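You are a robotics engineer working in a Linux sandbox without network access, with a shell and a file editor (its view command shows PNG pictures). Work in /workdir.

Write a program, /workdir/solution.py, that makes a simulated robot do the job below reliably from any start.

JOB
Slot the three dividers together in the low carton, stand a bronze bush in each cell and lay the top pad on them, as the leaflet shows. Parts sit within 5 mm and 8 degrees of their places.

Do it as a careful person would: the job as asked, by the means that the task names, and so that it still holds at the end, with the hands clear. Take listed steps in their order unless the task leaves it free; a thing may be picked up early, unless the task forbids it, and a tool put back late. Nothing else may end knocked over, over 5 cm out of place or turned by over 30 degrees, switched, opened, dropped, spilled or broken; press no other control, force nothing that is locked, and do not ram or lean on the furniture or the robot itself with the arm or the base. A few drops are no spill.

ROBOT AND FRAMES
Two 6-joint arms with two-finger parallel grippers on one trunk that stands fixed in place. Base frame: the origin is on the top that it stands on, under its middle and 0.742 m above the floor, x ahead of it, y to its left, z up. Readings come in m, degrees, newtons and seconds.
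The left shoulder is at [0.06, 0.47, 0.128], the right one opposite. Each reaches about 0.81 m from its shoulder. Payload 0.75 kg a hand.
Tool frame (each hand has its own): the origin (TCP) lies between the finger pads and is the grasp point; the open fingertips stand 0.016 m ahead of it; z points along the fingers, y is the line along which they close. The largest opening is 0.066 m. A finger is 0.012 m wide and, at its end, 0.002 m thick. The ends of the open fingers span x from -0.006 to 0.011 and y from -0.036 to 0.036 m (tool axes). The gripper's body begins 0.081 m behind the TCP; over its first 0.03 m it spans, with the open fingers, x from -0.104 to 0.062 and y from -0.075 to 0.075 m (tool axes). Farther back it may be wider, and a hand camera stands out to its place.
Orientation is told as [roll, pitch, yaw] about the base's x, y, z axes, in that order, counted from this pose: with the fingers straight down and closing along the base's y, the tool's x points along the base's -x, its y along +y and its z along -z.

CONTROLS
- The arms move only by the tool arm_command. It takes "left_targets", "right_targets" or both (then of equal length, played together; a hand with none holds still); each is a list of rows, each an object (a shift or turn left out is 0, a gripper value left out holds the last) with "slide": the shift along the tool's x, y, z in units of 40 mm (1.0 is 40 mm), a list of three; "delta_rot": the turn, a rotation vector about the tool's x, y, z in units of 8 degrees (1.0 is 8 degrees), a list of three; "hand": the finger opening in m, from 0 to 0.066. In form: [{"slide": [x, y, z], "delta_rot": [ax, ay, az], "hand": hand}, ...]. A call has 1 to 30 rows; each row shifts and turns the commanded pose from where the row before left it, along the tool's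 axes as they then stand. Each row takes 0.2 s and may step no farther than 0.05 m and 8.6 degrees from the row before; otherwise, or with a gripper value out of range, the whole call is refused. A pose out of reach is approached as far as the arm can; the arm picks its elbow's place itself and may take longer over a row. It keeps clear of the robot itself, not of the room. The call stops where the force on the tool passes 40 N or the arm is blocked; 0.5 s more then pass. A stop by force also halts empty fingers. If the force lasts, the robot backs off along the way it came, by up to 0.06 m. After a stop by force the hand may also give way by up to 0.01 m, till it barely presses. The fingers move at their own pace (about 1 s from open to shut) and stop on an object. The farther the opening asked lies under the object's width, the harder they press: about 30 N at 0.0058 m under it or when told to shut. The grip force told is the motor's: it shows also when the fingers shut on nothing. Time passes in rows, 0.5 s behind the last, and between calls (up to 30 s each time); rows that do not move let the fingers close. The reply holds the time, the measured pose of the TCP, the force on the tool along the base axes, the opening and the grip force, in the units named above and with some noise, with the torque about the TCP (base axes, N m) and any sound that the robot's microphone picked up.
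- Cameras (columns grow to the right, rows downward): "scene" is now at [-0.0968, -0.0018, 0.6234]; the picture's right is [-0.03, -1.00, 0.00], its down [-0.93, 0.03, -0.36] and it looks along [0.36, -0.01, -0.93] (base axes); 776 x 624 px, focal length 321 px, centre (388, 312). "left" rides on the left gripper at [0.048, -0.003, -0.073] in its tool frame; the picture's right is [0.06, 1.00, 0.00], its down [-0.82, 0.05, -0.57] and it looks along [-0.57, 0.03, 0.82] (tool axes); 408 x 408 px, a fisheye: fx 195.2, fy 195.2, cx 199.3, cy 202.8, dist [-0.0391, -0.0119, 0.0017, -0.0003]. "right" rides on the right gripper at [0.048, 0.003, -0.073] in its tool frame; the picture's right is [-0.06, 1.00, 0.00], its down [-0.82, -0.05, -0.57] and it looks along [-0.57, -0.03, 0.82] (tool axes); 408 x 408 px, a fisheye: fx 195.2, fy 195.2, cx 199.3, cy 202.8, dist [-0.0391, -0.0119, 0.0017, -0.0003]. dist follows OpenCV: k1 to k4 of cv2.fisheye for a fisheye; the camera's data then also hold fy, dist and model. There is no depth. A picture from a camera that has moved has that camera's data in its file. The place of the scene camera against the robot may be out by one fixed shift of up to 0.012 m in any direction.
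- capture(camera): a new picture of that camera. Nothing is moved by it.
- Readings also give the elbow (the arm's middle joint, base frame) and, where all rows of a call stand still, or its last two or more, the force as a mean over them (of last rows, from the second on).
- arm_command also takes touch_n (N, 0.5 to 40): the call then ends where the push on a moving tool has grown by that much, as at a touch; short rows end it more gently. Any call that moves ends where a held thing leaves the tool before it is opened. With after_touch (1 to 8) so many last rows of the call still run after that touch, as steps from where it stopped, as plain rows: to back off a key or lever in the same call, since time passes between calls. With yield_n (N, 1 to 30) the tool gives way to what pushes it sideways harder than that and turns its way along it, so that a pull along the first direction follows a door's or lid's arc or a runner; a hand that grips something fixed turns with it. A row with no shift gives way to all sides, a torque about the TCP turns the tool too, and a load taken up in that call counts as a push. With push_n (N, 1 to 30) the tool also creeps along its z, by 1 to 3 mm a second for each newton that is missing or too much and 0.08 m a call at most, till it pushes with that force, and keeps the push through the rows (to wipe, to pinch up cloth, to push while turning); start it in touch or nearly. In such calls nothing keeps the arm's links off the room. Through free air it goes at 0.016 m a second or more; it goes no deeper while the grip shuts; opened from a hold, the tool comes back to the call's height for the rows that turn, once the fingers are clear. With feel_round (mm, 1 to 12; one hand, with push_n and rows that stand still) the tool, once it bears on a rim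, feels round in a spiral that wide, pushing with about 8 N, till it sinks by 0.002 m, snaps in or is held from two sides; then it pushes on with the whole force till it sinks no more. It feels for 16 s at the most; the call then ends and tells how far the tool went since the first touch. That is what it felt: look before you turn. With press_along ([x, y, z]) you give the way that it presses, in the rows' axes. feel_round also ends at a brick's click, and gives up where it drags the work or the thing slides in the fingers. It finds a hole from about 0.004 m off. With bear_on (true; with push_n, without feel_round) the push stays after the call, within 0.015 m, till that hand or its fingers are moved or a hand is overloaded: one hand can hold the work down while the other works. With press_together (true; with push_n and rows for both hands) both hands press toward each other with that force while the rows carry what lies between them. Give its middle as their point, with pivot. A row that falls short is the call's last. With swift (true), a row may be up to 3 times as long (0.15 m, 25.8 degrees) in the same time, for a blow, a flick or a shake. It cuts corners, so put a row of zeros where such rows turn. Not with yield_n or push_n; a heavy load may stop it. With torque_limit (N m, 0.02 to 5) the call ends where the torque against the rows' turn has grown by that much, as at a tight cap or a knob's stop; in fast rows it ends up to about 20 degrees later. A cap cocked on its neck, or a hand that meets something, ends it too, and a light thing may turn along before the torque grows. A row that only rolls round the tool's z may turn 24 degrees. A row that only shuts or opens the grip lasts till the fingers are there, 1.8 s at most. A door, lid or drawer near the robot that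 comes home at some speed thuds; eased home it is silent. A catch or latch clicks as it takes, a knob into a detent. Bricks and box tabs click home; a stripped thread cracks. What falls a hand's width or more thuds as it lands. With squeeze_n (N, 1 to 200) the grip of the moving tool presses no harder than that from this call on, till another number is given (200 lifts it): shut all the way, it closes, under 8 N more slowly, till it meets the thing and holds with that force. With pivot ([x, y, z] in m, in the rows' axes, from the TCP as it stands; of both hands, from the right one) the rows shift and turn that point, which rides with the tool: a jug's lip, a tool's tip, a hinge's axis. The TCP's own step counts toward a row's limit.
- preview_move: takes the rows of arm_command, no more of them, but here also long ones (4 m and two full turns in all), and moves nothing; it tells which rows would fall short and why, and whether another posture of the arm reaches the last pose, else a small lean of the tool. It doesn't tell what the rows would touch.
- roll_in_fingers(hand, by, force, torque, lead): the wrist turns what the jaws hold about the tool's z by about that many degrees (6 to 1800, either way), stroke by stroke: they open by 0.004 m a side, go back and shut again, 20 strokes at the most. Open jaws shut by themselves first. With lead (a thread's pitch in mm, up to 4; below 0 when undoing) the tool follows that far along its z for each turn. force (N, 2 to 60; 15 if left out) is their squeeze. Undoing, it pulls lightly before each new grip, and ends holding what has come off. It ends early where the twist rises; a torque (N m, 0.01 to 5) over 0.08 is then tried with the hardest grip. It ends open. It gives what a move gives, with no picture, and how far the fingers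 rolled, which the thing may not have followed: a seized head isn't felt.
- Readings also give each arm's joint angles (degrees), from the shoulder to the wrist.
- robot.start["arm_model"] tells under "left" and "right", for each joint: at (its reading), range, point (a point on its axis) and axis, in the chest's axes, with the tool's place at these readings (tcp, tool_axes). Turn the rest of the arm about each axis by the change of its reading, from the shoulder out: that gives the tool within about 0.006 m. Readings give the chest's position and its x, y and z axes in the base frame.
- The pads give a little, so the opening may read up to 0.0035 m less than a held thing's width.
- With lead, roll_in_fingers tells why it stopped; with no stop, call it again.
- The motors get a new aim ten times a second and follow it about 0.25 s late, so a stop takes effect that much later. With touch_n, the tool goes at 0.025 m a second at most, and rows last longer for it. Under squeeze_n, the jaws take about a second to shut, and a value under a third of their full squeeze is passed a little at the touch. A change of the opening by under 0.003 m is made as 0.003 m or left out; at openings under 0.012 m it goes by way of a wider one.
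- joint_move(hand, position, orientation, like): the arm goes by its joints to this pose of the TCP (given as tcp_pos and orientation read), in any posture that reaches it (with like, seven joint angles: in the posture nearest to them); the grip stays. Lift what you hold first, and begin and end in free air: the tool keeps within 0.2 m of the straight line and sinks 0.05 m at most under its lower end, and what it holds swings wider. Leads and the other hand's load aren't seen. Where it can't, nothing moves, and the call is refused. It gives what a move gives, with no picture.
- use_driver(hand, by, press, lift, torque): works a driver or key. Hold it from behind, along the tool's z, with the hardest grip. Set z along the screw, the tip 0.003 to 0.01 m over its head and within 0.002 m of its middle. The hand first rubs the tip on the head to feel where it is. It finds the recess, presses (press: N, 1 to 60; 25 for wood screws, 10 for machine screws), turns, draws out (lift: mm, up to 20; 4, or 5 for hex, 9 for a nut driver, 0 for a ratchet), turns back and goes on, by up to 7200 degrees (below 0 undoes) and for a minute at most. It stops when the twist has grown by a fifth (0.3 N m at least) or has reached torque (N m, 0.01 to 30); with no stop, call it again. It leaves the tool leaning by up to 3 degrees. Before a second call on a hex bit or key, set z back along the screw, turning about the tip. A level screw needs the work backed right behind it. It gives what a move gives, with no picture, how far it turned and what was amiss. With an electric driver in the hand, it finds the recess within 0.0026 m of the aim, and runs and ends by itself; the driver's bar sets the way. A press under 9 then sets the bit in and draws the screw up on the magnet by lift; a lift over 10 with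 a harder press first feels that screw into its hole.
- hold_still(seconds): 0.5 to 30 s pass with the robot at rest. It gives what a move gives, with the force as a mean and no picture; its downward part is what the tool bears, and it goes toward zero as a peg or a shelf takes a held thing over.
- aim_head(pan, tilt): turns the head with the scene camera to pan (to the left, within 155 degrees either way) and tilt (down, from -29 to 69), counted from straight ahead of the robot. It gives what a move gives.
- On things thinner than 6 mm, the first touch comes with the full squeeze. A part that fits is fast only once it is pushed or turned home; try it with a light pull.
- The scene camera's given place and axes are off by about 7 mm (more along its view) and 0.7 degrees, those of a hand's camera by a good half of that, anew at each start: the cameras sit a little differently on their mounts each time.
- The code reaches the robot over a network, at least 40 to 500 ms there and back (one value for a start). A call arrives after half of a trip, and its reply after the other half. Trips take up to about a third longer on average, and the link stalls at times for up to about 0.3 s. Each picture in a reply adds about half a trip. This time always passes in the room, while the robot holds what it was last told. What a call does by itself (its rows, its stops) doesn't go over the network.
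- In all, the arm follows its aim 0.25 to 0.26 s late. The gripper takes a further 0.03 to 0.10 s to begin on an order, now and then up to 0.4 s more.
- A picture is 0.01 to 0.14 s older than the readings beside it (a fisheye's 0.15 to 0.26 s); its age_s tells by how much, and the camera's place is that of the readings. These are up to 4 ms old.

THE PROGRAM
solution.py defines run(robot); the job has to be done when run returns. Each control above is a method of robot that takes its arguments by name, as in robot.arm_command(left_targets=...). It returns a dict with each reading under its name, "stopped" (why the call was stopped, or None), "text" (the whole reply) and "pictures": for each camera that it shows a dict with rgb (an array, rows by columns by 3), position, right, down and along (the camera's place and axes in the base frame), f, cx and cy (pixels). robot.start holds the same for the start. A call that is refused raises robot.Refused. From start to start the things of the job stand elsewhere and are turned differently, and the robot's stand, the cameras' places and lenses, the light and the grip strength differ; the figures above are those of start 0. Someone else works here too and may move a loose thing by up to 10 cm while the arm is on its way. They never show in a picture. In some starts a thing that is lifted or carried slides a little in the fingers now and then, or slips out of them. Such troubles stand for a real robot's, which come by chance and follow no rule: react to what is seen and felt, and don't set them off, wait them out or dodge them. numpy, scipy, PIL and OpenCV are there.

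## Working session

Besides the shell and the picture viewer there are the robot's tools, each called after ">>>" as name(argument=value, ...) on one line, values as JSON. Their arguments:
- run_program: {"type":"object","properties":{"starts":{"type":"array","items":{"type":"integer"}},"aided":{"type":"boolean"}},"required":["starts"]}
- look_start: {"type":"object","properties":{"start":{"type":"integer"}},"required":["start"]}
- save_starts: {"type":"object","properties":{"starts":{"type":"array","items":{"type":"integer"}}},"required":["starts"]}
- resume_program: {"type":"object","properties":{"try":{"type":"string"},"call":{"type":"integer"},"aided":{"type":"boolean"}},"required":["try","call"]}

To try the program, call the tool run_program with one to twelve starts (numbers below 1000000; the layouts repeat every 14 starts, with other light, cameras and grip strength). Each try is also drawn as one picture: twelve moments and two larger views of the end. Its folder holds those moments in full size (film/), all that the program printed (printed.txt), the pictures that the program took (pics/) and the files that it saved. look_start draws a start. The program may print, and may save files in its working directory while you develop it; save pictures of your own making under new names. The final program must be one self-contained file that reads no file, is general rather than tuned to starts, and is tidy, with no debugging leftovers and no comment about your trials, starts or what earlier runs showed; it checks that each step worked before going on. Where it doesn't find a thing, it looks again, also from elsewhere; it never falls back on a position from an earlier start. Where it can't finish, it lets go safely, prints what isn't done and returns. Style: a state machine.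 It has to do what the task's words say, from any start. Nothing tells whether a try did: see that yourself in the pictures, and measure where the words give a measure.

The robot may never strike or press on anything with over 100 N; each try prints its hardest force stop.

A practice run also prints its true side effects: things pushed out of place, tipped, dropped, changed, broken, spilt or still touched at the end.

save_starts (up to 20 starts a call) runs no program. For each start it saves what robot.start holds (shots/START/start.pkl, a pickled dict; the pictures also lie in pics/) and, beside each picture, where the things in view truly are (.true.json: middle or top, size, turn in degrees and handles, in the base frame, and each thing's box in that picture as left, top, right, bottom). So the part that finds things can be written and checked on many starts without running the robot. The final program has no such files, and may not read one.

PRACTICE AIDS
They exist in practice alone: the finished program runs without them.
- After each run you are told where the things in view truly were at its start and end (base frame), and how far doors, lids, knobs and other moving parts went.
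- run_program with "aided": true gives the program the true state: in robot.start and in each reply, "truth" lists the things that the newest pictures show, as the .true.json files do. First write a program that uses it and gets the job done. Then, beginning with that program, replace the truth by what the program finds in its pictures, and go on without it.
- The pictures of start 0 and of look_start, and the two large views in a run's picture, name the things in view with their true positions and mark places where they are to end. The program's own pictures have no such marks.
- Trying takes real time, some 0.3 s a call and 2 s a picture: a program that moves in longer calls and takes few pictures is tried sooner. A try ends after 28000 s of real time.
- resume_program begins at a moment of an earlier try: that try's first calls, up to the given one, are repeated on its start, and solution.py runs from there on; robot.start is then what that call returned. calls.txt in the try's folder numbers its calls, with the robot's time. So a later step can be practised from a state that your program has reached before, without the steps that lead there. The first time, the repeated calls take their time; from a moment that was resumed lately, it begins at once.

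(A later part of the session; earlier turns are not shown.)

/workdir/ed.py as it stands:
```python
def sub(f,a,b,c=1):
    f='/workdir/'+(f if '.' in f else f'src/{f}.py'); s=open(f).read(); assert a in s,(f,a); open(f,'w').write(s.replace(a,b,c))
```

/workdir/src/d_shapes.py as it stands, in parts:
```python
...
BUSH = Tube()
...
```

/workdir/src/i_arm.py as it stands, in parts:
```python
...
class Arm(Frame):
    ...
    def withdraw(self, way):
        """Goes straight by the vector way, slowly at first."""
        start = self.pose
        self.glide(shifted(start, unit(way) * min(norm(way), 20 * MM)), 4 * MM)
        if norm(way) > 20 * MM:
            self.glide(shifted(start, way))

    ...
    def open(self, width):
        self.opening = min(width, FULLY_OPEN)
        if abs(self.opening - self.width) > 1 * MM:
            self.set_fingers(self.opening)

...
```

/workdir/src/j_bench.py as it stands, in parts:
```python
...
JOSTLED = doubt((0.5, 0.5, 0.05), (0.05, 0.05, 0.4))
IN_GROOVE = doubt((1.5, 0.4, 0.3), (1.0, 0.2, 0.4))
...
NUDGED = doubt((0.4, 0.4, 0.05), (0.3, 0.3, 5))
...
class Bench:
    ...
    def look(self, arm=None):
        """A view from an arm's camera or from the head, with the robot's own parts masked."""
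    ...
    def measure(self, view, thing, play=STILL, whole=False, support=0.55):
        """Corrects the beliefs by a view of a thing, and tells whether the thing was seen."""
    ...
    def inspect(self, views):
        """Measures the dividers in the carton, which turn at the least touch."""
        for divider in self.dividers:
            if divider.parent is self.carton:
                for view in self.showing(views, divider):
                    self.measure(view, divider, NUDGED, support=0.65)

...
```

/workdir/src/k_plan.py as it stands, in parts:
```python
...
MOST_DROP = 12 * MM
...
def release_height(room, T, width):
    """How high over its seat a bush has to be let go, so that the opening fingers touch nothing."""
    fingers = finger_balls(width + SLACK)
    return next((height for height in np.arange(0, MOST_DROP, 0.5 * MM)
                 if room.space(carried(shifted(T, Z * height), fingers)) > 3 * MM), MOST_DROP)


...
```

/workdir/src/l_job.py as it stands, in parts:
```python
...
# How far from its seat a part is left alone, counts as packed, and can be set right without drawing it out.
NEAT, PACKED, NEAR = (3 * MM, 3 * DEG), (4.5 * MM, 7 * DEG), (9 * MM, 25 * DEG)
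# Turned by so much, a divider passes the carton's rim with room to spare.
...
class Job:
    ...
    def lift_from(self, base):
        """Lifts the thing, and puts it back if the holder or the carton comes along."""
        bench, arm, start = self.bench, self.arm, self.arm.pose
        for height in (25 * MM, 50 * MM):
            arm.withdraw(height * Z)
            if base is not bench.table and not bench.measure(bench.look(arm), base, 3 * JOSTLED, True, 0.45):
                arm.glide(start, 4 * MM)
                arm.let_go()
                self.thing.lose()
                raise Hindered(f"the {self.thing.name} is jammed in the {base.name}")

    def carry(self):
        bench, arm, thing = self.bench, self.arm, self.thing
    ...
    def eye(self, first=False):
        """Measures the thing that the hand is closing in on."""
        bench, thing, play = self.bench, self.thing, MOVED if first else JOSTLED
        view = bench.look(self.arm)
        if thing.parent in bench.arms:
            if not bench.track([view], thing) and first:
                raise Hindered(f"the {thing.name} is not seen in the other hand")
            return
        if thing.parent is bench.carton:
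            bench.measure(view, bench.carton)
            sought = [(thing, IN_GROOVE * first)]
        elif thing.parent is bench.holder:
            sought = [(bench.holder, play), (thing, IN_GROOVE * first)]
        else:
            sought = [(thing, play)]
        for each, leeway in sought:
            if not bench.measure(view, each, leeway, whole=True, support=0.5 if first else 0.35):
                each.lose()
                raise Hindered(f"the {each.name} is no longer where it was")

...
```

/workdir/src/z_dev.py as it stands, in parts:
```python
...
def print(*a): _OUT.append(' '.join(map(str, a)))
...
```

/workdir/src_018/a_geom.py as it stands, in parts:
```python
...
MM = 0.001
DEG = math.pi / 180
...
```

```bash
cd /workdir && cat src/j_bench.py src/h_frames.py
```

```text
# --------------------------------------------------------------------------
# The bench: the robot, the things, and looking at them
# --------------------------------------------------------------------------

# How far a thing may be off, or may have moved unseen.
STILL = np.zeros(6)
JOSTLED = doubt((0.5, 0.5, 0.05), (0.05, 0.05, 0.4))
IN_GROOVE = doubt((1.5, 0.4, 0.3), (1.0, 0.2, 0.4))
JUST_FOUND = doubt((5, 5, 0.15), (0.1, 0.1, 6))
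FALLEN = doubt(1.2, 2)
NUDGED = doubt((0.4, 0.4, 0.05), (0.3, 0.3, 5))
SLID = doubt((1.5, 0.05, 1.5), (0.1, 3.0, 0.1))

# Views with a hand's camera: swivel and tilt in degrees, and distance.
GAUGING_VIEWS = ((0, 0, 0.18), (-50, 0, 0.15), (50, 0, 0.15), (70, 30, 0.16), (-70, 30, 0.16), (0, 25, 0.15))
HUNTING_VIEWS = ((0, 0, 0.2), (-65, 35, 0.22), (0, 38, 0.22), (65, 35, 0.22))
HEAD_AIMS = ((-70, 55), (0, 45), (70, 55), (0, 68))


def turned(stance, period, step):
    return [flat_pose(0, 0, 0, yaw * DEG) @ stance for yaw in range(0, period, step)]


UPRIGHT = np.eye(4)
ON_ITS_SIDE = pose(BUSH_RADIUS * Z, rot(-Y * math.pi / 2))
ON_END = pose(BUSH_LENGTH / 2 * Z)
STANCES = {CARTON: [turned(UPRIGHT, 180, 6)], HOLDER: [turned(UPRIGHT, 360, 6)], PAD: [turned(UPRIGHT, 180, 6)],
           BUSH: [turned(ON_ITS_SIDE, 180, 10), [ON_END]], LONG_DIVIDER: [], SHORT_DIVIDER: []}


def viewpoint(arm, spot, azimuth, tilt, distance, aside=-0.08):
    """The tool pose from which the hand's camera sees a spot, clear of the fingers."""
    R = rot(Z * azimuth) @ rot(-Y * tilt) @ FINGERS_DOWN
    return pose(spot - R @ (arm.camera.local[:3, 3] + distance * unit((aside, 0, 1))), R)


def centre_of(thing):
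    return apply(thing.pose, middle(thing.shape))


def touching(thing, other):
    rim = np.pad(apply(thing.pose, thing.shape.outline(X)[0]), ((0, 0), (0, 1)))
    return box_gaps(rim, other.shape.boxes, other.pose[None]).min() < 4 * MM


class View:
    """A picture, the camera that took it, and how exactly that camera can place a thing."""

    def __init__(self, picture, camera, noise):
        self.picture, self.camera, self.noise = picture, camera, noise


class Bench:
    def __init__(self, robot):
        self.robot, self.errors = robot, Filter()
        self.arms = [Arm(self.errors, side, self.call, robot.start) for side in SIDES]
        self.head = Frame(self.errors, STILL)
        self.scene_camera = Frame(self.errors, doubt((8, 8, 10), 0.7), self.head)
        self.table = Frame(self.errors, doubt((0, 0, 7), 0))
        self.carton = Thing(self.errors, "carton", CARTON)
        self.holder = Thing(self.errors, "divider holder", HOLDER)
        self.long_divider = Thing(self.errors, "long divider", LONG_DIVIDER)
        self.dividers = [self.long_divider] + [Thing(self.errors, "short divider", SHORT_DIVIDER) for _ in range(2)]
        self.bushes = [Thing(self.errors, "bush", BUSH) for _ in CELLS]
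        self.pad = Thing(self.errors, "top pad", PAD)
        self.parts = self.dividers + self.bushes + [self.pad]
        self.things = [self.carton, self.holder, self.pad] + self.dividers + self.bushes
        self.leaflet = None
        for divider, groove in zip(self.dividers, GROOVES):
            divider.put(self.holder, groove, IN_GROOVE)

    def call(self, name, **arguments):
        try:
            reply = getattr(self.robot, name)(**arguments)
        except self.robot.Refused as refusal:
            raise Hindered(f"{name} was refused: {refusal}") from None
        for arm in self.arms:
            if f"{arm.side}_tcp_pos" in reply:
                arm.read(reply)
        return reply

    def other(self, arm):
        return self.arms[self.arms[0] is arm]

    def borne_by(self, parent):
        return [thing for thing in self.things if thing.parent is parent]

    def lost(self):
        return self.borne_by(None)

    def located(self):
        """The things whose places are known."""
        lost = self.lost()
        return [thing for thing in self.things if thing not in lost and thing.parent not in lost]

    def bodies(self, without=()):
        """[(shape, pose)] of all that is located."""
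        bodies = [(thing.shape, thing.pose) for thing in self.located() if thing not in without]
        if self.carton.parent:
            bodies.append((BATTENS, self.carton.pose))
        return bodies

    def backdrop(self):
        return [] if self.leaflet is None else [(LEAFLET, self.leaflet)]

    # ---- Moving about

    def room(self, arm, without=()):
        held = self.borne_by(arm)
        boxes = [(box, T) for shape, T in self.bodies(held + list(without)) for box in shape.boxes]
        boxes += [(LEAFLET_AND_STAND, T) for _, T in self.backdrop()]
        boxes += ROBOT_BOXES + [(block(3000, 3000, -500, 0), self.table.pose)]
        load = [(*point, 1 * MM) for thing in held for point in apply(thing.local, thing.shape.outline(X)[0][::6])]
        return Room(arm, boxes, self.other(arm).balls(), np.reshape(load, (-1, 4)))

    def way(self, arm, stops):
        """A free way to the first of these joint angles from which the arm can go on to the others, or None."""
        if any(q is None for q in stops):
            return None
        for path in itertools.islice(self.room(arm).routes(arm.q, stops[0], arm.width), 0, 9, 4):
            if arm.can_follow(path + stops[1:]):
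                return path
        return None

    def try_travel(self, arm, poses):
        """Goes to the first of these poses if the arm could go on to the others, and tells whether it did."""
        path = self.way(arm, [arm.joints_for(T) for T in poses])
        if path:
            arm.follow(path)
        return bool(path)

    def send_home(self, arm):
        if np.abs(arm.home - arm.q).max() > 1.5 * DEG:
            path = self.way(arm, [arm.home])
            if not path:
                raise Hindered(f"the {arm.side} arm has no free way")
            arm.follow(path)

    def park(self):
        """Takes both arms out of the way, first one that is not hemmed in."""
        first = self.arms[0]
        free = any(self.room(first).routes(first.q, first.home, first.width))
        for arm in self.arms if free else self.arms[::-1]:
            self.send_home(arm)
            if not arm.aim_known:
                arm.renew_aim()
            if not self.borne_by(arm):
                arm.open(FULLY_OPEN)

    # ---- Looking

    def look(self, arm=None):
        """A view from an arm's camera or from the head, with the robot's own parts masked."""
        name = arm.side if arm else "scene"
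        picture = Picture(self.call("capture", camera=name)["pictures"][name])
        if arm:
            hide_fingers(picture, arm.camera.local, arm.width)
            view = View(picture, arm.camera, doubt(0.15, 0.12))
        else:
            self.head.local = picture.told_pose
            view = View(picture, self.scene_camera, doubt(1.2, 0.7))
        for each in self.arms:
            if each is not arm:
                hide_balls(picture, carried(inv(view.camera.pose), each.balls()))
        return view

    def locate_camera(self, arm):
        """Finds how a camera sits on its hand by the fingers that it sees; if need be, against other backgrounds."""
        fits = [(0, arm.camera.local)]
        for roll in (0, 80, -80, 150):
            if fits[0][0] < 0.88 and self.try_travel(arm, [arm.pose_at(arm.home) @ flat_pose(0, 0, 0, roll * DEG)]):
                shots = []
                for width in (25 * MM, FULLY_OPEN):
                    arm.open(width)
                    shots.append((self.look(arm).picture, arm.width))
                fits += [fit_mount(mount, shots) for mount in likely_mounts(arm.camera.local, shots, 6)]
                fits.sort(key=lambda fit: -fit[0])
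        if fits[0][0] < 0.65:
            raise Hindered(f"the {arm.side} camera does not show its fingers")
        arm.camera.local = fits[0][1]

    def look_round(self, spot, angles):
        """Yields views of a spot from both hands, one for each (swivel, tilt, distance) that a hand can take."""
        for arm in self.arms:
            outward = heading(spot - SHOULDER[arm.side])
            for swivel, tilt, distance in angles:
                for farther in (0, 0.03, 0.06):
                    T = viewpoint(arm, spot, outward + swivel * DEG, tilt * DEG, distance + farther)
                    q = arm.joints_for(T)
                    if q is not None and self.room(arm).gap(q, arm.width) > 15 * MM and self.try_travel(arm, [T]):
                        yield self.look(arm)
                        break
            self.park()

    def sight(self, view, without=()):
        return Sight(view.picture, view.camera.pose, self.bodies(without))

    def showing(self, views, thing):
        """Those of the views in which enough of a thing should show to judge it by."""
        return [view for view in views if Outline(self.sight(view, [thing]), thing.shape, thing.pose).share.sum() > 10]

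    def fit(self, view, thing, play=STILL, whole=False):
        """Fits a thing that may have moved by play; whole takes in what it bears."""
        borne = self.borne_by(thing) if whole else []
        shape = Group([(thing.shape, np.eye(4))] + [(each.shape, each.local) for each in borne])
        H = thing.slope() - carried_over(inv(view.camera.pose) @ thing.pose) @ view.camera.slope()
        spread = H @ self.errors.P @ H.T + thing.play(play) + np.diag(view.noise ** 2)
        fit = fit_shape(self.sight(view, [thing] + borne), shape, thing.pose, spread)
        return fit, H, spread, offset(thing.pose, fit.pose)

    def measure(self, view, thing, play=STILL, whole=False, support=0.55):
        """Corrects the beliefs by a view of a thing, and tells whether the thing was seen."""
        fit, H, spread, shift = self.fit(view, thing, play, whole)
        if fit.support < support or shift @ np.linalg.solve(spread, shift) > 40:
            return False
        thing.loosen(play)
        self.errors.correct(H, spread, shift, fit.information)
        return True

    def track(self, views, thing):
        """Measures a held thing, and tells whether the views agree with its being held.

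        Until a view bears out its pose, it counts as having slid in the fingers where it then fits clearly better."""
        views, handicaps, seen = self.showing(views, thing), {0.5: 0, 2: 0.12, 5: 0.14}, False
        for view in views:
            if self.measure(view, thing, support=0.7):
                handicaps, seen = {0.2: 0}, True
                continue
            fits = {more: self.fit(view, thing, more * SLID)[0] for more in handicaps}
            usual = fits[min(fits)].count + 1
            merits = {more: (fit.support - 0.3) * min(1, fit.count / usual) - handicaps[more]
                      for more, fit in fits.items()}
            seen |= any(self.measure(view, thing, more * SLID, support=0.42)
                        for more in sorted(merits, key=merits.get, reverse=True))
        return seen or not views

    def inspect(self, views):
        """Measures the dividers in the carton, which turn at the least touch."""
        for divider in self.dividers:
            if divider.parent is self.carton:
                for view in self.showing(views, divider):
                    self.measure(view, divider, NUDGED, support=0.65)

    # ---- Finding what is lost

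    def take_stock(self, view):
        """Notes what has left its place on the table."""
        for thing in self.borne_by(self.table):
            fit, _, _, shift = self.fit(view, thing, JUST_FOUND / 3, whole=True)
            if fit.count > 8 and (fit.support < 0.45 or norm(shift[:3]) > 5 * MM or norm(shift[3:]) > 6 * DEG):
                thing.lose()

    def unexplained(self, view):
        """How much each pixel looks like card or bronze that belongs to nothing known."""
        picture = view.picture
        evidence = np.clip((warmth(picture.rgb) - 0.06) / 0.1, 0, 1) * picture.usable
        for shape, T in self.bodies() + self.backdrop():
            evidence[grown(silhouette(picture, shape, inv(view.camera.pose) @ T), 2) > 0] = 0
        return evidence

    def search(self, view):
        """Searches a view for the lost things, as they would stand on the table."""
        camera = inv(self.table.pose) @ view.camera.pose
        for thing in self.lost():
            parts = [(thing.shape, np.eye(4))] + [(each.shape, each.local) for each in self.borne_by(thing)]
            shape = Group(parts + [(BATTENS, np.eye(4))] * (thing is self.carton))
            evidence, former, candidates = self.unexplained(view), thing.pose, []
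            for stances in STANCES[thing.shape]:
                for cover, T in distinct(matches(view.picture, camera, evidence, shape, stances), 4):
                    thing.put(self.table, T, JUST_FOUND)
                    candidates.append((cover + self.fit(view, thing, whole=True)[0].support, T))
            merit, T = max(candidates, key=lambda candidate: candidate[0], default=(0, former))
            thing.put(self.table, T, JUST_FOUND * (2, 2, 1, 1, 1, 1))
            if merit < 1.15 or not self.measure(view, thing, whole=True, support=0.45):
                thing.put(None, former, STILL)

    def search_elsewhere(self):
        """Searches with the head turned other ways and with the hands' cameras."""
        for pan, tilt in HEAD_AIMS:
            self.call("aim_head", pan=pan, tilt=tilt)
            self.search(self.look())
        for arm in self.arms:
            self.search(self.look(arm))

    def likely_spots(self):
        """Where lost things may be: where they were, at strange patches, at the carton and the holder."""
        view, last = self.look(), [centre_of(thing) for thing in self.lost()]
        patches = cv2.morphologyEx((self.unexplained(view) > 0.5).astype(np.uint8), cv2.MORPH_OPEN, np.ones((3, 3)))
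        _, _, stats, centres = cv2.connectedComponentsWithStats(patches)
        strange = [on_level(view.picture, view.camera.pose, centres[k], 15 * MM)
                   for k in np.argsort(-stats[:, 4]) if k > 0 and stats[k, 4] > 50]
        spots = []
        for spot in (list(filter(in_work_area, strange))[:len(last)] + last
                     + [centre_of(self.carton), centre_of(self.holder)] + strange):
            if len(spots) < 6 and in_work_area(spot) and all(norm((spot - other)[:2]) > 45 * MM for other in spots):
                spots.append(np.r_[spot[:2], self.table.pose[2, 3]])
        return spots

    def hunt(self, spot):
        """Looks at a spot from all round, checks what is known there, and finds lost things however they lie."""
        anchors = [thing for thing in (self.carton, self.holder) if thing.parent]
        anchor = min(anchors, key=lambda thing: norm(centre_of(thing) - spot), default=self.table)
        shots = []
        for view in self.look_round(spot + 35 * MM * Z, HUNTING_VIEWS):
            if anchors:
                self.measure(view, anchor, STILL if shots else JUST_FOUND / 3)
            shots.append((view.picture, inv(anchor.pose) @ view.camera.pose))
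        if len(shots) > 1:
            self.sort_out([(picture, anchor.pose @ camera) for picture, camera in shots], spot)

    def sort_out(self, shots, spot):
        """Brings the beliefs about what lies round a spot into line with shots [(picture, camera pose)]."""
        def sights(without=()):
            return [Sight(picture, camera, self.bodies(without) + self.backdrop()) for picture, camera in shots]

        doubted = []
        for thing in self.located():
            if thing in self.parts and norm((centre_of(thing) - spot)[:2]) < 90 * MM:
                fit = refine(sights([thing]), thing.shape, thing.pose, thing.pose, np.diag(FALLEN ** -2), FINE_ROUNDS)
                stayed = fit.support > 0.6 and alike(thing.shape, thing.pose, fit.pose, 2 * MM, 3 * DEG)
                doubted += [thing] * (fit.count > 40 and not stayed)
        for thing in doubted:
            thing.lose()
        while self.lost():
            clues = Clues(sights(), spot)
            merit, thing, T = max(self.findings(clues, doubted), key=lambda finding: finding[0])
            if merit < 20:
                break
            self.note(thing, min((T, T @ HALF_TURN), key=lambda T: norm(offset(thing.pose, T)[3:])))

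    def findings(self, clues, doubted):
        """Yields (merit, thing, pose) for the lost things.  A likely place needs less evidence than any other."""
        for thing in self.lost():
            if thing in doubted:
                evidence, fit = clues.best_of(thing.shape, [thing.pose], np.diag(FALLEN ** -2))
                yield 3 * evidence + 40 * (clues.overlap(thing.shape, fit.pose) < 5), thing, fit.pose
        strays = sorted(self.lost(), key=lambda thing: thing not in doubted)
        for thing in {thing.shape: thing for thing in strays}.values():
            evidence, fit = clues.locate(thing.shape)
            yield evidence, thing, fit.pose
            places = [thing.pose, upended(thing.shape, thing.pose)]
            places += [self.carton.pose @ seat for seat in SEATS.get(thing.shape, [])]
            if thing in self.dividers:
                places += [self.holder.pose @ shifted(groove, X * x * MM) for groove in GROOVES for x in (-8, 0, 8)]
            evidence, fit = clues.best_of(thing.shape, places, np.diag(FALLEN ** -2) / 9)
            yield 2 * evidence, thing, fit.pose

    def note(self, thing, T):
        """Notes that a thing was found at the pose T: in the carton, on the holder or on the table."""
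        for base in (self.carton, self.holder):
            spot = apply(inv(base.pose) @ T, middle(thing.shape))
            if base.parent and thing in self.parts and np.all(np.abs(spot[:2]) < base.shape.boxes[0, 1, :2]):
                thing.put(base, inv(base.pose) @ T, FALLEN)
                return
        thing.put(self.table, inv(self.table.pose) @ T, FALLEN)
        flat = laid_flat(thing.shape, thing.local)
        if alike(thing.shape, thing.local, flat, 3 * MM, 6 * DEG):
            thing.put(self.table, flat, JUST_FOUND / 3)


# --------------------------------------------------------------------------
# What is believed: frames whose errors share one Kalman filter
# --------------------------------------------------------------------------


def doubt(shift, turn):
    """Six standard deviations from shifts in millimetres and turns in degrees (one or three each)."""
    return np.r_[np.ones(3) * shift * MM, np.ones(3) * turn * DEG]


class Filter:
    def __init__(self):
        self.frames, self.P = [], np.zeros((0, 0))

    def enrol(self, frame, deviations):
        slot = slice(len(self.P), len(self.P) + len(deviations))
        self.frames.append(frame)
        self.P = np.pad(self.P, (0, len(deviations)))
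        self.P[slot, slot] = np.diag(np.square(deviations))
        return slot

    def fade(self, slot, keep, covariance):
        self.P[slot] *= keep
        self.P[:, slot] *= keep
        self.P[slot, slot] += covariance

    def correct(self, H, spread, shift, information):
        """Takes in that a pose with the slope H and the covariance spread was found shifted."""
        prior = np.linalg.inv(spread)
        gain = self.P @ H.T @ prior
        self.P -= gain @ (spread - np.linalg.inv(prior + information)) @ gain.T
        self.P = (self.P + self.P.T) / 2
        for frame in self.frames:
            frame.absorb(gain[frame.slot] @ shift)


class Frame:
    """A roughly known pose in a parent frame, or in the base frame."""

    def __init__(self, errors, deviations, parent=None, local=None):
        self.errors, self.slot = errors, errors.enrol(self, deviations)
        self.parent, self.local = parent, np.eye(4) if local is None else local

    @property
    def pose(self):
        return self.parent.pose @ self.local if self.parent else self.local

    def slope(self):
        """How the pose is nudged by each of the filter's errors."""
        J = carried_over(self.local) @ self.parent.slope() if self.parent else np.zeros((6, len(self.errors.P)))
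        J[:, self.slot] = np.eye(6)
        return J

    def absorb(self, change):
        self.local = nudge(self.local, change)


class Thing(Frame):
    """A thing of the job.  Its parent is what bears it, and None while it is lost."""

    def __init__(self, errors, name, shape):
        super().__init__(errors, np.zeros(6))
        self.name, self.shape = name, shape

    def play(self, deviations):
        """The covariance of such shifts and turns in the parent's axes; a held thing turns about the grip."""
        A = carried_over(self.local if isinstance(self.parent, Arm) else pose(rotation=self.local[:3, :3]))
        return A * np.square(deviations) @ A.T

    def put(self, parent, local, deviations):
        self.parent, self.local = parent, local
        self.errors.fade(self.slot, 0, self.play(deviations))

    def lose(self):
        """Keeps only where it was last."""
        self.parent, self.local = None, self.pose

    def loosen(self, deviations):
        self.errors.fade(self.slot, 1, self.play(deviations))
```

```bash
cd /workdir && cat src/i_arm.py src/z_dev.py; cat ed.py mk.sh sm.sh lg.sh
```

```text
# --------------------------------------------------------------------------
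# An arm: where it truly is, and how to bring it somewhere despite soft, sticking joints
# --------------------------------------------------------------------------

FULLY_OPEN = 0.066
ZEROS, SAG, BASE, TOOL, STRAY = slice(0, 6), 6, slice(7, 13), slice(13, 19), slice(19, 25)
STRAY_DOUBT = doubt(0.45, (0.22, 0.22, 0.12))
ARM_DOUBT = np.r_[np.array([1.0, 1.3, 1.3, 2.5, 2.5, 2.5]) * DEG, 0.15 * DEG,
                  doubt((8, 6, 4), (0.3, 0.3, 0.01)), doubt((0.4, 0.4, 0.8), 0.3), STRAY_DOUBT]
STICKING = np.array([0.27, 0.15, 0.45, 0.14, 0.1, 0.29]) * DEG
STICKING_BY_LOAD = np.array([0, 0.075, 0, 0, 0, 0]) * DEG
DROOP = np.array([0, 0.165, 0.165, 0.8, 0.5, 0]) * DEG


class Hindered(Exception):
    """A step could not be done as planned."""


def row(step):
    return {"slide": (step[:3] / 0.04).tolist(), "delta_rot": (step[3:] / (8 * DEG)).tolist()}


def way_out(T):
    """The steepest direction in which a hand at the pose T draws off what is between its fingers."""
    return unit(Z - T[2, 1] * T[:3, 1])


class Arm(Frame):
    def __init__(self, errors, side, call, start):
        super().__init__(errors, ARM_DOUBT)
        self.side, self.call = side, call
        self.faults = np.zeros(len(ARM_DOUBT))
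        self.faults[SAG], self.faults[TOOL][2] = -0.3 * DEG, -3.4 * MM
        self.home = RAISED + np.eye(6)[0] * JOINT_SIGN[side] * 12 * DEG
        self.q, self.width, self.opening = self.home, FULLY_OPEN, FULLY_OPEN
        self.read(start)
        self.aim, self.trim, self.aim_known = forward(side, self.q), np.zeros(6), False
        mount = inv(self.aim) @ Picture(start["pictures"][side]).told_pose
        self.camera = Frame(errors, np.zeros(6), self, mount)

    def read(self, reply):
        q = np.delete(reply[f"{self.side}_joint angles"], 2) * DEG * JOINT_SIGN[self.side]
        turn = Rotation.from_euler("xyz", reply[f"{self.side}_orientation"], degrees=True).as_matrix()
        told = pose(reply[f"{self.side}_tcp_pos"], turn @ FINGERS_DOWN)
        J, W = jacobian(self.side, q), weights_for(0.1 * MM, 0.05 * DEG)
        q += np.linalg.solve(J.T @ W @ J + np.eye(6) / (0.08 * DEG) ** 2,
                             J.T @ W @ offset(forward(self.side, q), told))
        keep = math.exp(-norm(q - self.q) / (50 * DEG))
        self.faults[STRAY] *= keep
        self.errors.fade(slice(self.slot.stop - 6, self.slot.stop), keep, np.diag(STRAY_DOUBT ** 2) * (1 - keep ** 2))
        self.q, self.width = q, reply[f"{self.side}_grip_width"]

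    def _true_joints(self, q):
        return q + self.faults[ZEROS] + np.eye(6)[2] * self.faults[SAG] * weight_torques(self.side, q)

    def pose_at(self, q):
        shoulder = pose(SHOULDER[self.side])
        T = nudge(forward(self.side, self._true_joints(q)), self.faults[TOOL] + self.faults[STRAY])
        return nudge(shoulder, self.faults[BASE]) @ inv(shoulder) @ T

    @property
    def pose(self):
        return self.pose_at(self.q)

    def slope(self):
        joints = jacobian(self.side, self._true_joints(self.q))
        J = np.zeros((6, len(self.errors.P)))
        J[:, self.slot] = np.c_[joints, joints[:, 2] * weight_torques(self.side, self.q)[2],
                                carried_over(shifted(self.pose, -SHOULDER[self.side])), np.eye(6), np.eye(6)]
        return J

    def absorb(self, change):
        self.faults += change

    def balls(self):
        return np.r_[carried(self.pose, hand_balls(self.width)), link_balls(self.side, self.q)]

    def joints_for(self, T):
        """The joint readings at which the tool truly has the pose T, or None."""
        shoulder = pose(SHOULDER[self.side])
        tool = nudge(np.eye(4), self.faults[TOOL] + self.faults[STRAY])
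        true = posture(self.side, shoulder @ inv(nudge(shoulder, self.faults[BASE])) @ T @ inv(tool))
        if true is None:
            return None
        q = true
        for _ in range(2):
            q = q + true - self._true_joints(q)
        return q if joint_room(q) > 0 else None

    def _send(self, rows, **options):
        for first in range(0, len(rows), 30):
            reply = self.call("arm_command", **{f"{self.side}_targets": rows[first:first + 30]}, **options)
            if reply["stopped"] or "out of reach" in reply["text"]:
                self._lose_aim(reply["stopped"] or "out of reach")

    def _lose_aim(self, reason):
        self.aim, self.aim_known = forward(self.side, self._lifted(self.q)), False
        raise Hindered(f"the {self.side} arm did not get there: {reason}")

    def _lifted(self, q):
        return q - DROOP * weight_torques(self.side, q)

    def can_follow(self, path):
        """Asks the robot whether it would get through these joint angles."""
        aims = [self.aim] + [forward(self.side, q) for q in path[::-math.ceil(len(path) / 30)][::-1]]
        rows = [row(offset(a, b)) for a, b in zip(aims, aims[1:])]
        return "would fall short" not in self.call("preview_move", **{f"{self.side}_targets": rows})["text"]

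    def follow(self, path):
        """Goes through joint angles, each joint led by what it takes to move it."""
        rows, anchor, sense = [], self.q, np.zeros(6)
        self.trim *= math.exp(-norm(path[-1] - self.q) / (40 * DEG))
        for q in path:
            anchor = np.clip(anchor, q - 0.15 * DEG, q + 0.15 * DEG)
            sense = (q - anchor) / (0.15 * DEG)
            lead = sense * (STICKING + STICKING_BY_LOAD * np.abs(weight_torques(self.side, q)))
            aim = forward(self.side, self._lifted(q) + self.trim + lead)
            whole = offset(self.aim, aim)
            for left in range(max(1, math.ceil(norm(whole[:3]) / 0.045), math.ceil(norm(whole[3:]) / (8 * DEG))), 0, -1):
                step = offset(self.aim, aim) / left
                rows.append(row(step))
                self.aim = nudge(self.aim, step)
        self._send(rows)
        if norm(offset(forward(self.side, path[-1]), forward(self.side, self.q))[:3]) > 20 * MM:
            self._lose_aim("it is held back")
        self._learn(path[-1], sense)

    def _learn(self, goal, sense):
        self.trim += 0.3 * np.abs(sense) * np.clip(goal - self.q, -0.5 * DEG, 0.5 * DEG)
        self.trim = np.clip(self.trim, -0.8 * DEG, 0.8 * DEG)

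    def glide(self, T, pace=10 * MM):
        """Goes straight to the tool pose T, by about so much a row."""
        start = self.pose
        whole = offset(start, T)
        count = max(1, math.ceil(norm(whole[:3]) / pace), math.ceil(norm(whole[3:]) / (4 * DEG)))
        path = [self.joints_for(nudge(start, whole * part)) for part in eased(count)]
        if any(q is None for q in path):
            raise Hindered(f"the {self.side} arm cannot reach there")
        self.follow(path)

    def withdraw(self, way):
        """Goes straight by the vector way, slowly at first."""
        start = self.pose
        self.glide(shifted(start, unit(way) * min(norm(way), 20 * MM)), 4 * MM)
        if norm(way) > 20 * MM:
            self.glide(shifted(start, way))

    def rise(self, level):
        """Draws the hand up toward a level, as far as the arm can follow."""
        way, length = way_out(self.pose), 0
        while (self.pose[2, 3] + length < level
               and self.joints_for(shifted(self.pose, way * (length + 15 * MM))) is not None):
            length += 10 * MM
        if length:
            self.withdraw(way * length)

    def miss(self, T, point):
        """How far a point of the tool is from where it is at the pose T."""
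        return apply(self.pose, point) - apply(T, point)

    def settle(self, T, point=(0, 0, 0), sideways=1.2 * MM, height=1.5 * MM, turn=1.2 * DEG):
        """Corrects the pose until a point of the tool is close enough to its place."""
        for attempt in range(9):
            miss, ease = self.miss(T, point), 1 + 0.12 * attempt
            if (norm(miss[:2]) < sideways * ease and abs(miss[2]) < height * ease
                    and norm(offset(self.pose, T)[3:]) < turn * ease ** 2):
                return True
            if attempt > 2 and norm(miss) > 8 * MM:
                raise Hindered(f"something is in the way of the {self.side} hand")
            self.glide(T, 5 * MM)
        return False

    def set_fingers(self, width, **options):
        self._send([{"hand": float(width)}] + [row(np.zeros(6))] * 3, **options)

    def open(self, width):
        self.opening = min(width, FULLY_OPEN)
        if abs(self.opening - self.width) > 1 * MM:
            self.set_fingers(self.opening)

    def shut(self, squeeze):
        self.set_fingers(0, squeeze_n=squeeze)

    def let_go(self):
        """Opens as far as before the fingers were shut."""
        self.open(self.opening)

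    def renew_aim(self):
        """Makes the commanded pose known again; the hand has to be in free air."""
        q = self._lifted(self.q)
        T = forward(self.side, q)
        turn = Rotation.from_matrix(T[:3, :3] @ FINGERS_DOWN).as_euler("xyz", degrees=True)
        self.call("joint_move", hand=self.side, position=T[:3, 3].tolist(), orientation=turn.tolist(),
                  like=np.insert(q * JOINT_SIGN[self.side] / DEG, 2, 0).tolist())
        self.aim, self.trim, self.aim_known = T, np.zeros(6), True


# ---- development wrapper: records every call ----
import pickle as _pickle, traceback as _tb, time as _time, os as _os
import builtins as _bi
_OUT = []
def print(*a): _OUT.append(' '.join(map(str, a)))
_LOG = []; _U = np.r_[[MM]*3,[DEG]*3]; _S = {'pic':0,'truth':[],'t':0}
_KNOWN=('t:','left_','right_','chest','head pan','left joints','right joints','taken','stops so far')
class _Rec:
    def __init__(s, robot):
        s._r = robot; s.start = robot.start; s.Refused = robot.Refused
    def __getattr__(s, name):
        f = getattr(s._r, name)
        def call(**kw):
            try:
                r = f(**kw)
            except s.Refused as e:
                _LOG.append((name, kw, {'refused': str(e)})); print('REFUSED', name, e); raise
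            k = dict(r); k['pictures'] = {c: {a: (None if a == 'rgb' else b) for a, b in p.items()} for c, p in r['pictures'].items()}
            _LOG.append((name, kw, k)); _S['t']=r.get('t',_S['t'])
            if name=='capture': _S['pic']+=1; _S['truth']=r.get('truth',[]); _S.update({'carton':t for t in _S['truth'] if 'carton' in t['name']})
            else:
                x=[l for l in r['text'].split('\n') if l and not l.startswith(_KNOWN)]
                if x and (name!='preview_move' or 'would fall short' in r['text']): print('   NOTE',len(_LOG),name,' / '.join(x)[:400])
            return r
        return call
def _wrap(cls,name,after=None,before=None):
    f=getattr(cls,name)
    def g(self,*a,**k):
        b=before(self,*a,**k) if before else None
        r=f(self,*a,**k)
        if after: after(self,r,b,*a,**k)
        return r
    g.__name__=name; setattr(cls,name,g)
_FITS=[]
_NAMES={id(v):k for k,v in list(globals().items()) if isinstance(v,(Blocks,Tube))}
def _desc(sh): return [(_NAMES[id(s)],T) for s,T in sh.parts] if isinstance(sh,Group) else [(_NAMES[id(sh)],np.eye(4))]
_fs=fit_shape
def fit_shape(sight,shape,guess,spread):
    f=_fs(sight,shape,guess,spread); d=offset(guess,f.pose); picture=sight.picture; cam=inv(sight.to_camera); others=[(s,cam@T) for s,T in sight.bodies]
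    _S['fit']=dict(pic=_S['pic'],call=getattr(picture,'call',len(_LOG)),usable=cv2.imencode('.png',picture.usable)[1],shape=_desc(shape),guess=guess,spread=spread,others=[(_NAMES[id(s)],T) for s,T in others],camera=cam,pose=f.pose,support=f.support,count=f.count,d=d,chi=d@np.linalg.solve(spread,d))
    return f
def _meas(self,ok,b,view,thing,*a,**k):
    if not ok and k.get('support')==0.7: return
    f=_S['fit']; f['ok']=ok; f['cam']=getattr(view.camera.parent,'side','scene'); f['name']=thing.name; f['on']=getattr(thing.parent,'name',None) or getattr(thing.parent,'side','table'); _FITS.append(f)
    print(f"   f{len(_FITS)-1} {f['cam']} {thing.name}@{f['on']} {'ok' if ok else 'NO'} s{f['support']:.2f} n{f['count']:.0f} chi{f['chi']:.0f}",' '.join(f'{v:.1f}' for v in f['d']/_U))
_wrap(Bench,'measure',_meas)
def _true(*a,**k):
    c=_S.get('carton')
    if c:
        C=flat_pose(*c['centre'][:2],c['foot_top_z'][0],c['yaw']*DEG)
        o=[f"{t['name'][:5]}({' '.join(f'{v:.0f}' for v in apply(inv(C),t['centre'])/MM)} y{wrap(t['yaw']-c['yaw'],90)*('bush' not in t['name']):.0f} t{t['tilt']})" for t in _S['truth'] if 'carton' not in t['name'] and (abs(apply(inv(C),t['centre'])[:2])<(.06,.04)).all()]
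        print('   TRUE',*o)
def _bel(j,*a,**k):
    print('   BELIEF',*[f"{t.name[:5]}({' '.join(f'{v:.1f}' for v in t.local[:3,3]/MM)} y{wrap(heading(t.local[:3,0])/DEG,90)*(t.shape is not BUSH):.0f} t{math.acos(min(1,abs(t.local[2,2])))/DEG:.0f})" for t in j.bench.borne_by(j.bench.carton)]); _true()
_wrap(Job,'check',_bel)
def _tr(self,r,b,view):
    l=[t.name for t in self.things if t not in self.located()]
    if l: print('   LOST',l)
_wrap(Bench,'take_stock',_tr)
_MOV=[]
_wrap(Arm,'_learn',before=lambda s,goal,sense:_MOV.append(dict(side=s.side,goal=goal,q=s.q,q0=_S['q0'],sense=sense,trim=s.trim.copy(),aim=s.aim,w=s.width,state=_S.get('state'),call=len(_LOG))))
_wrap(Arm,'follow',before=lambda s,p:_S.update(q0=s.q))
_wrap(Arm,'miss',lambda s,r,b,*a:_S.setdefault('miss',[]).append(r))
def _low(f):
    def lower(s,a,b,*r):
        _S['miss']=[]
        try: f(s,a,b,*r)
        finally: print(f'   lower {a/MM:.0f}..{b/MM:.0f}',' | '.join(' '.join(f'{v:.1f}' for v in m/MM) for m in _S['miss']))
    return lower
Job.lower=_low(Job.lower)
_lc=fit_mount
def fit_mount(m,shots):
    r=_lc(m,shots)
    if r[0]>.5: print('   mount',r[1][:3,3]/MM,round(r[0],2))
    return r
_wrap(Arm,'settle',lambda s,r,b,T,point=(0,0,0),*a,**k: print('   settle',len(_LOG)-b,r,(s.miss(T,point)/MM).round(1),round(norm(offset(s.pose,T)[3:])/DEG,1)),lambda *a,**k:len(_LOG))
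_wrap(Arm,'shut',lambda s,r,b,w,**k: print('   grip',s.width,_LOG[-1][2][s.side+'_grip_force']))
for _n in ('set_up','gauge','give_up','survey','choose','pick','carry','enter','insert','release','check','recover','lay_aside','press','finish','hand_over','hunt'):
    if hasattr(Job,_n): _wrap(Job,_n,before=lambda s,_n=_n: _S.update(state=_n) or print(f"[{_S['t']:.0f}s c{len(_LOG)}] {_n}",*((s.arm.side,s.thing.name,(s.thing.pose[:3,3]/MM).round(),(s.arm.q/DEG).round(),s.arm.width) if _n in('pick','carry','enter') else ())))
_fd=Bench.findings
def _where(shape,T): return f"{(apply(T,middle(shape))/MM).round().astype(int)}t{round(math.acos(np.clip(T[2,2],-1,1))/DEG)}"
def _findings(s,*a):
    r=list(_fd(s,*a)); print('   findings',*[f"{t.name[:5]} {m:.0f} {_where(t.shape,T)} |" for m,t,T in sorted(r,key=lambda f:-f[0])[:4]]); return r
Bench.findings=_findings
_HUNTS=[]
_wrap(Bench,'look',lambda s,v,b,*a:setattr(v.picture,'call',len(_LOG)))
def _dump(s,shots,spot):
    idx=lambda p:s.things.index(p) if p in s.things else 'table' if p is s.table else None
    tr=list({(t['name'],tuple(np.round(np.array(t['centre'])/.004))):t for p,_ in shots for t in _LOG[p.call-1][2].get('truth',[])}.values())
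    _HUNTS.append(dict(spot=spot,table=s.table.pose,leaflet=s.leaflet,things=[(idx(t.parent),t.local) for t in s.things],truth=tr,views=[(cv2.imencode('.png',p.usable)[1],T,p.call) for p,T in shots]))
    print('   TRULY',*[f"{t['name'][:5]}{(np.array(t['centre'])/MM).round().astype(int)}t{t['tilt']}" for t in tr if norm((t['centre']-spot)[:2])<.1])
_wrap(Bench,'sort_out',before=_dump)
_wrap(Bench,'hunt',before=lambda s,spot:print('   spot',(spot/MM).round(),[t.name for t in s.lost()]))
def _hd(j):
    h=j.hold; T=inv(h.met); print('   hold','usual' if h in USUAL_HOLDS[j.thing.shape] else 'MAKESHIFT',(apply(T,h.pinch)/MM).round(),'points',T[:3,2].round(1),'closes',T[:3,1].round(1),'opening',h.opening,'from',getattr(j.thing.parent,'name',None) or getattr(j.thing.parent,'side','table'))
_wrap(Job,'pick',before=_hd)
def _inh(j,*a,**k):
    if j.holds[j.arm] in (BY_THE_WALL,BY_THE_RIM): L=j.thing.local; print('   inhand top',(apply(L,25*MM*Z)/MM).round(1),'axis',(-L[:2,2]/DEG).round(1),'w',j.arm.width)
_wrap(Job,'watch',_inh)
_run = run
def run(robot):
    np.set_printoptions(precision=1, suppress=True, linewidth=200)
    try:
        _run(_Rec(robot))
    except Exception:
        print('CRASH',_tb.format_exc())
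    finally:
        print('cpu',round(_time.process_time())); open('dev.txt','w').write('\n'.join(_OUT)+'\n')
        _x=[l[:110] for l in _OUT if l.startswith(('Setback','CRASH','Done','Not done','cpu','   DROPPED'))]; _bi.print('\n'.join(_x if len(_x)<9 else _x[:5]+[f'...{len(_x)}']+_x[-3:]))
        _pickle.dump((robot.start, _LOG), open('log.pkl', 'wb')); _pickle.dump(_FITS,open('fits.pkl','wb')); _pickle.dump(_MOV,open('mov.pkl','wb')); _pickle.dump(_HUNTS,open('hunts2.pkl','wb'))
def sub(f,a,b,c=1):
    f='/workdir/'+(f if '.' in f else f'src/{f}.py'); s=open(f).read(); assert a in s,(f,a); open(f,'w').write(s.replace(a,b,c))
#!/bin/sh
cd /workdir; cat src/[a-w]_*.py $2 > solution.py; [ "$1" = final ] || cat src/z_dev.py >> solution.py; python3 -c "import solution"; wc -l solution.py
#!/bin/sh
# summary of runs
for d in runs/$1*; do echo "== $d $(grep -c '\] check' $d/dev.txt) checks; $(tail -1 $d/dev.txt)"; grep -n -E 'Setback| NO s|CRASH|Error|REFUSED|LOST|False|NOTE [0-9]+ (arm|joint)|chi(1[5-9]|[2-9][0-9]) |cannot|Not done|Done' $d/dev.txt | cut -c1-${3:-170} | head -${2:-14}; done
#!/bin/sh
# lg.sh RUN from-line count : compact log
grep -n -v -E '^   f[0-9]+ .* ok .*chi[0-9] |settle [0-4] True|NOTE [0-9]+ preview|stops so far: [0-9]+, the hardest at [0-9]+ N$' runs/$1/dev.txt | awk -F: -v a=${2:-1} '$1>=a' | head -${3:-70} | cut -c1-${4:-150}
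```

```bash
cd /workdir && cat > t45.py <<'E'
import glob,re,sys,numpy as np
own=[];oth=[]
for d in sorted(glob.glob(f'runs/{sys.argv[1]}*')):
    for l in open(d+'/dev.txt'):
        m=re.match(r'   f(\d+) (\w+) bush@(left|right) (ok|NO) s([\d.]+) n(\d+) chi(\d+) (.*)',l)
        if m:
            v=[float(m[5]),float(m[6]),float(m[7])]+list(map(float,m[8].split()))+[m[4]=='ok']
            (own if m[2]==m[3] else oth).append(v)
for n,a in (('own',own),('other',oth)):
    a=np.array(a); print(n,len(a),'ok',a[:,-1].mean(),'support pct',np.percentile(a[:,0],[5,25,50,75,95]).round(2),'tilt pct',np.percentile(np.hypot(a[:,6],a[:,7]),[50,90,97,99,100]).round(1))
E
python3 t45.py 023; python3 t45.py 021; grep -n -E 'bush@(left|right)|inhand|Setback|\] (enter|insert)' runs/023_start180/dev.txt | awk '/Setback/{print NR}' 
```

```text
own 581 ok 1.0 support pct [0.55 0.63 0.7  0.74 0.84] tilt pct [ 0.4  1.4  2.5  3.7 23.7]
other 293 ok 1.0 support pct [0.6  0.68 0.73 0.79 0.85] tilt pct [0.4 1.2 1.6 2.6 4.9]
own 237 ok 1.0 support pct [0.53 0.63 0.69 0.74 0.79] tilt pct [0.4 1.2 2.6 3.3 4. ]
other 102 ok 1.0 support pct [0.61 0.69 0.74 0.79 0.85] tilt pct [0.4 1.5 2.1 2.7 2.7]
22
```

```bash
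cd /workdir && grep -n -E 'bush@(left|right)|inhand|Setback|\] (enter|insert|carry)' runs/023_start180/dev.txt | head -44 | cut -c1-120; grep -n -E 'bush@(left|right)|inhand|Setback|\] (enter|insert|carry)' runs/023_start172/dev.txt | grep -B16 -A8 Setback | cut -c1-120
```

```text
47:[131s c81] carry right long divider [ 161. -253.   82.] [ 67. -21. 131.  -1.  68. -42.] 0.0029
49:[142s c86] enter right long divider [118. -38.  79.] [ 84.  17.  88.  -1.  74. -26.] 0.0029
61:[149s c96] insert
97:[213s c144] carry right short divider [ 126. -267.   82.] [ 72. -30. 137.  -1.  70. -37.] 0.0029
99:[224s c149] enter right short divider [121. -57.  78.] [84. 11. 96.  0. 72. 57.] 0.0029
111:[232s c159] insert
151:[295s c206] carry right short divider [  89. -282.   80.] [ 82. -34. 140.  -0.  72. -28.] 0.0029
153:[306s c211] enter right short divider [118. -18.  79.] [85. 18. 86. -0. 75. 58.] 0.0029
165:[313s c221] insert
200:[379s c265] carry left bush [188. 140.  83.] [ -93.   12.  114.   42.   72. -130.] 0.0295
201:   f124 left bush@left ok s0.81 n81 chi0 0.8 -0.0 0.2 -0.1 -0.1 0.0
203:   f125 left bush@left ok s0.55 n82 chi0 -0.2 -0.0 -0.3 -0.0 0.2 0.0
214:[430s c295] carry left bush [179. 129.  95.] [-70.   4. 105.  -1.  71. -44.] 0.0051
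215:   f129 left bush@left ok s0.66 n49 chi1 1.2 0.0 1.1 0.2 -0.5 0.0
216:   inhand top [  3.5 -12.1   8.2] axis [-0.3 -1. ] w 0.0051
217:[440s c300] enter left bush [137. -35. 100.] [ -81.   32.   62.   -2.   86. -117.] 0.0051
220:   f132 right bush@left ok s0.74 n38 chi1 -0.3 0.0 -1.3 0.0 1.7 0.0
221:   f133 left bush@left ok s0.65 n49 chi1 0.5 0.1 -0.2 0.1 -1.1 -0.0
222:   inhand top [  3.2 -12.1   9.5] axis [ 0.2 -0.9] w 0.0051
226:   f136 right bush@left ok s0.69 n34 chi1 -0.8 0.1 0.5 0.1 1.6 0.0
227:   f137 left bush@left ok s0.58 n54 chi5 -2.0 0.1 0.0 -0.0 3.5 0.0
228:   inhand top [  3.9 -12.    8.9] axis [ 5.3 -0.9] w 0.0051
231:[451s c312] insert
234:   f140 right bush@left ok s0.68 n34 chi2 2.2 0.1 -0.1 0.0 -2.6 -0.0
235:   f141 left bush@left ok s0.55 n54 chi0 -0.5 0.1 0.1 0.0 0.8 0.0
236:   inhand top [  3. -12.   9.] axis [ 3.5 -0.8] w 0.0051
239:Setback: the bush caught on an edge.
241:[475s c331] carry left bush [138. -34.  95.] [ -83.   33.   62.    2.   87. -118.] 0.0051
242:   f142 left bush@left ok s0.56 n51 chi1 -0.1 0.0 0.4 0.0 1.8 0.0
243:   inhand top [  2.3 -12.    8.6] axis [ 5.3 -0.8] w 0.0051
244:[483s c336] enter left bush [137. -32.  92.] [ -84.   34.   60.    3.   89. -119.] 0.0051
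253:   f151 right bush@left ok s0.74 n35 chi3 2.2 0.1 -0.0 0.1 -4.9 -0.1
254:   f152 left bush@left ok s0.73 n48 chi5 0.2 0.1 -0.3 0.1 -2.3 -0.0
255:   inhand top [  2.9 -11.9   9. ] axis [-1.8 -0.7] w 0.0051
264:   f160 right bush@left ok s0.72 n34 chi0 -0.2 0.1 0.1 0.1 0.3 0.0
265:   f161 left bush@left ok s0.69 n49 chi2 0.2 -0.1 -0.1 0.0 -1.0 -0.0
266:   inhand top [  3.3 -11.9   8.8] axis [-2.6 -0.7] w 0.0051
269:[492s c347] insert
278:   f170 right bush@left ok s0.69 n32 chi1 -0.4 0.1 0.7 0.0 0.8 0.0
279:   f171 left bush@left ok s0.72 n50 chi1 0.2 0.1 -0.3 0.1 -0.8 -0.0
280:   inhand top [  3.5 -11.9   8.3] axis [-2.6 -0.6] w 0.0051
291:   f180 right bush@left ok s0.79 n17 chi0 0.6 -0.0 -0.5 0.0 -0.4 -0.0
292:   f181 left bush@left ok s0.76 n38 chi1 -0.8 -0.0 0.2 0.1 1.4 0.0
293:   inhand top [  3.3 -11.9   8.5] axis [-1.6 -0.5] w 0.0051
216:   f130 left bush@left ok s0.59 n49 chi0 1.3 0.0 0.1 0.1 -0.2 0.0
217:   inhand top [  2.7 -12.    9.2] axis [-0.1 -1.1] w 0.005
218:[459s c301] enter left bush [183. -29. 104.] [ -76.   31.   62.   -0.   87. -105.] 0.005
221:   f133 right bush@left ok s0.64 n37 chi0 -0.7 0.2 -0.6 0.0 1.2 0.0
222:   f134 left bush@left ok s0.66 n53 chi2 -1.1 0.2 0.3 0.2 2.0 0.0
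223:   inhand top [  3.1 -12.    9.5] axis [ 3.2 -0.8] w 0.005
227:   f137 right bush@left ok s0.66 n35 chi0 0.6 0.1 -0.2 0.0 0.2 0.0
228:   f138 left bush@left ok s0.61 n49 chi0 -0.5 0.1 0.1 0.0 0.2 -0.0
229:   inhand top [  2.9 -11.9   9.5] axis [ 3.5 -0.8] w 0.005
232:[468s c311] insert
235:   f141 right bush@left ok s0.56 n32 chi1 -0.3 0.1 1.0 0.0 -0.2 -0.0
236:   f142 left bush@left ok s0.58 n55 chi6 -2.6 -0.1 0.1 -0.1 4.1 0.1
237:   inhand top [  3.9 -11.9   8.4] axis [ 7.4 -0.8] w 0.005
242:   f145 right bush@left ok s0.55 n18 chi1 1.0 -0.0 -0.7 0.0 -0.6 -0.0
243:   f146 left bush@left ok s0.72 n35 chi4 2.0 -0.0 0.4 0.1 -4.5 -0.1
244:   inhand top [  3.2 -12.    9. ] axis [ 2.3 -0.7] w 0.005
245:Setback: the bush did not go home.
247:[500s c335] carry left bush [187. -28. 105.] [ -78.   33.   59.    7.   91. -108.] 0.005
248:   f147 left bush@left ok s0.71 n51 chi0 1.0 0.0 -0.2 0.0 -1.5 -0.0
249:   inhand top [  2.9 -12.    9.1] axis [ 0.8 -0.7] w 0.005
250:[508s c340] enter left bush [186. -29. 103.] [ -76.   31.   63.    1.   86. -106.] 0.005
259:   f156 right bush@left ok s0.69 n35 chi0 -0.4 0.1 -0.8 0.0 1.3 0.0
260:   f157 left bush@left ok s0.67 n51 chi1 0.4 -0.0 0.3 0.1 -1.4 -0.0
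261:   inhand top [  2.9 -12.    9.5] axis [ 0.7 -0.6] w 0.005
271:   f166 right bush@left ok s0.64 n33 chi1 -0.9 0.1 0.3 0.0 2.0 0.0
```

```bash
cd /workdir && cat > e_.py <<'E'
from ed import sub
sub('k_plan',"fingers)) > 3 * MM), MOST_DROP)","fingers)) > 4.5 * MM), MOST_DROP)")
sub('l_job',"(3 * MM, 3 * DEG), (4.5 * MM, 7 * DEG)","(3.5 * MM, 3 * DEG), (4.5 * MM, 6.5 * DEG)")
sub('l_job',"""            sought = [(thing, IN_GROOVE * first)]
        elif""","""            sought = [(thing, (IN_GROOVE + NUDGED) * first)]
        elif""")
sub('l_job',"""            arm.withdraw(height * Z)
            if base is not bench.table and not bench.measure(bench.look(arm), base, 3 * JOSTLED, True, 0.45):
""","""            arm.withdraw(height * Z)
            if base is bench.table:
                continue
            view = bench.look(arm)
            if base is bench.carton:
                bench.inspect([view])
            if not bench.measure(view, base, 3 * JOSTLED, whole=True, support=0.45):
""")
sub('j_bench',"""                        for more in sorted(merits, key=merits.get, reverse=True))
""","""                        for more in sorted(merits, key=merits.get, reverse=True))
            if seen and thing.shape is BUSH:
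                handicaps = {0: 0}
""")
E
python3 e_.py && ./mk.sh
```

```text
2542 solution.py
```

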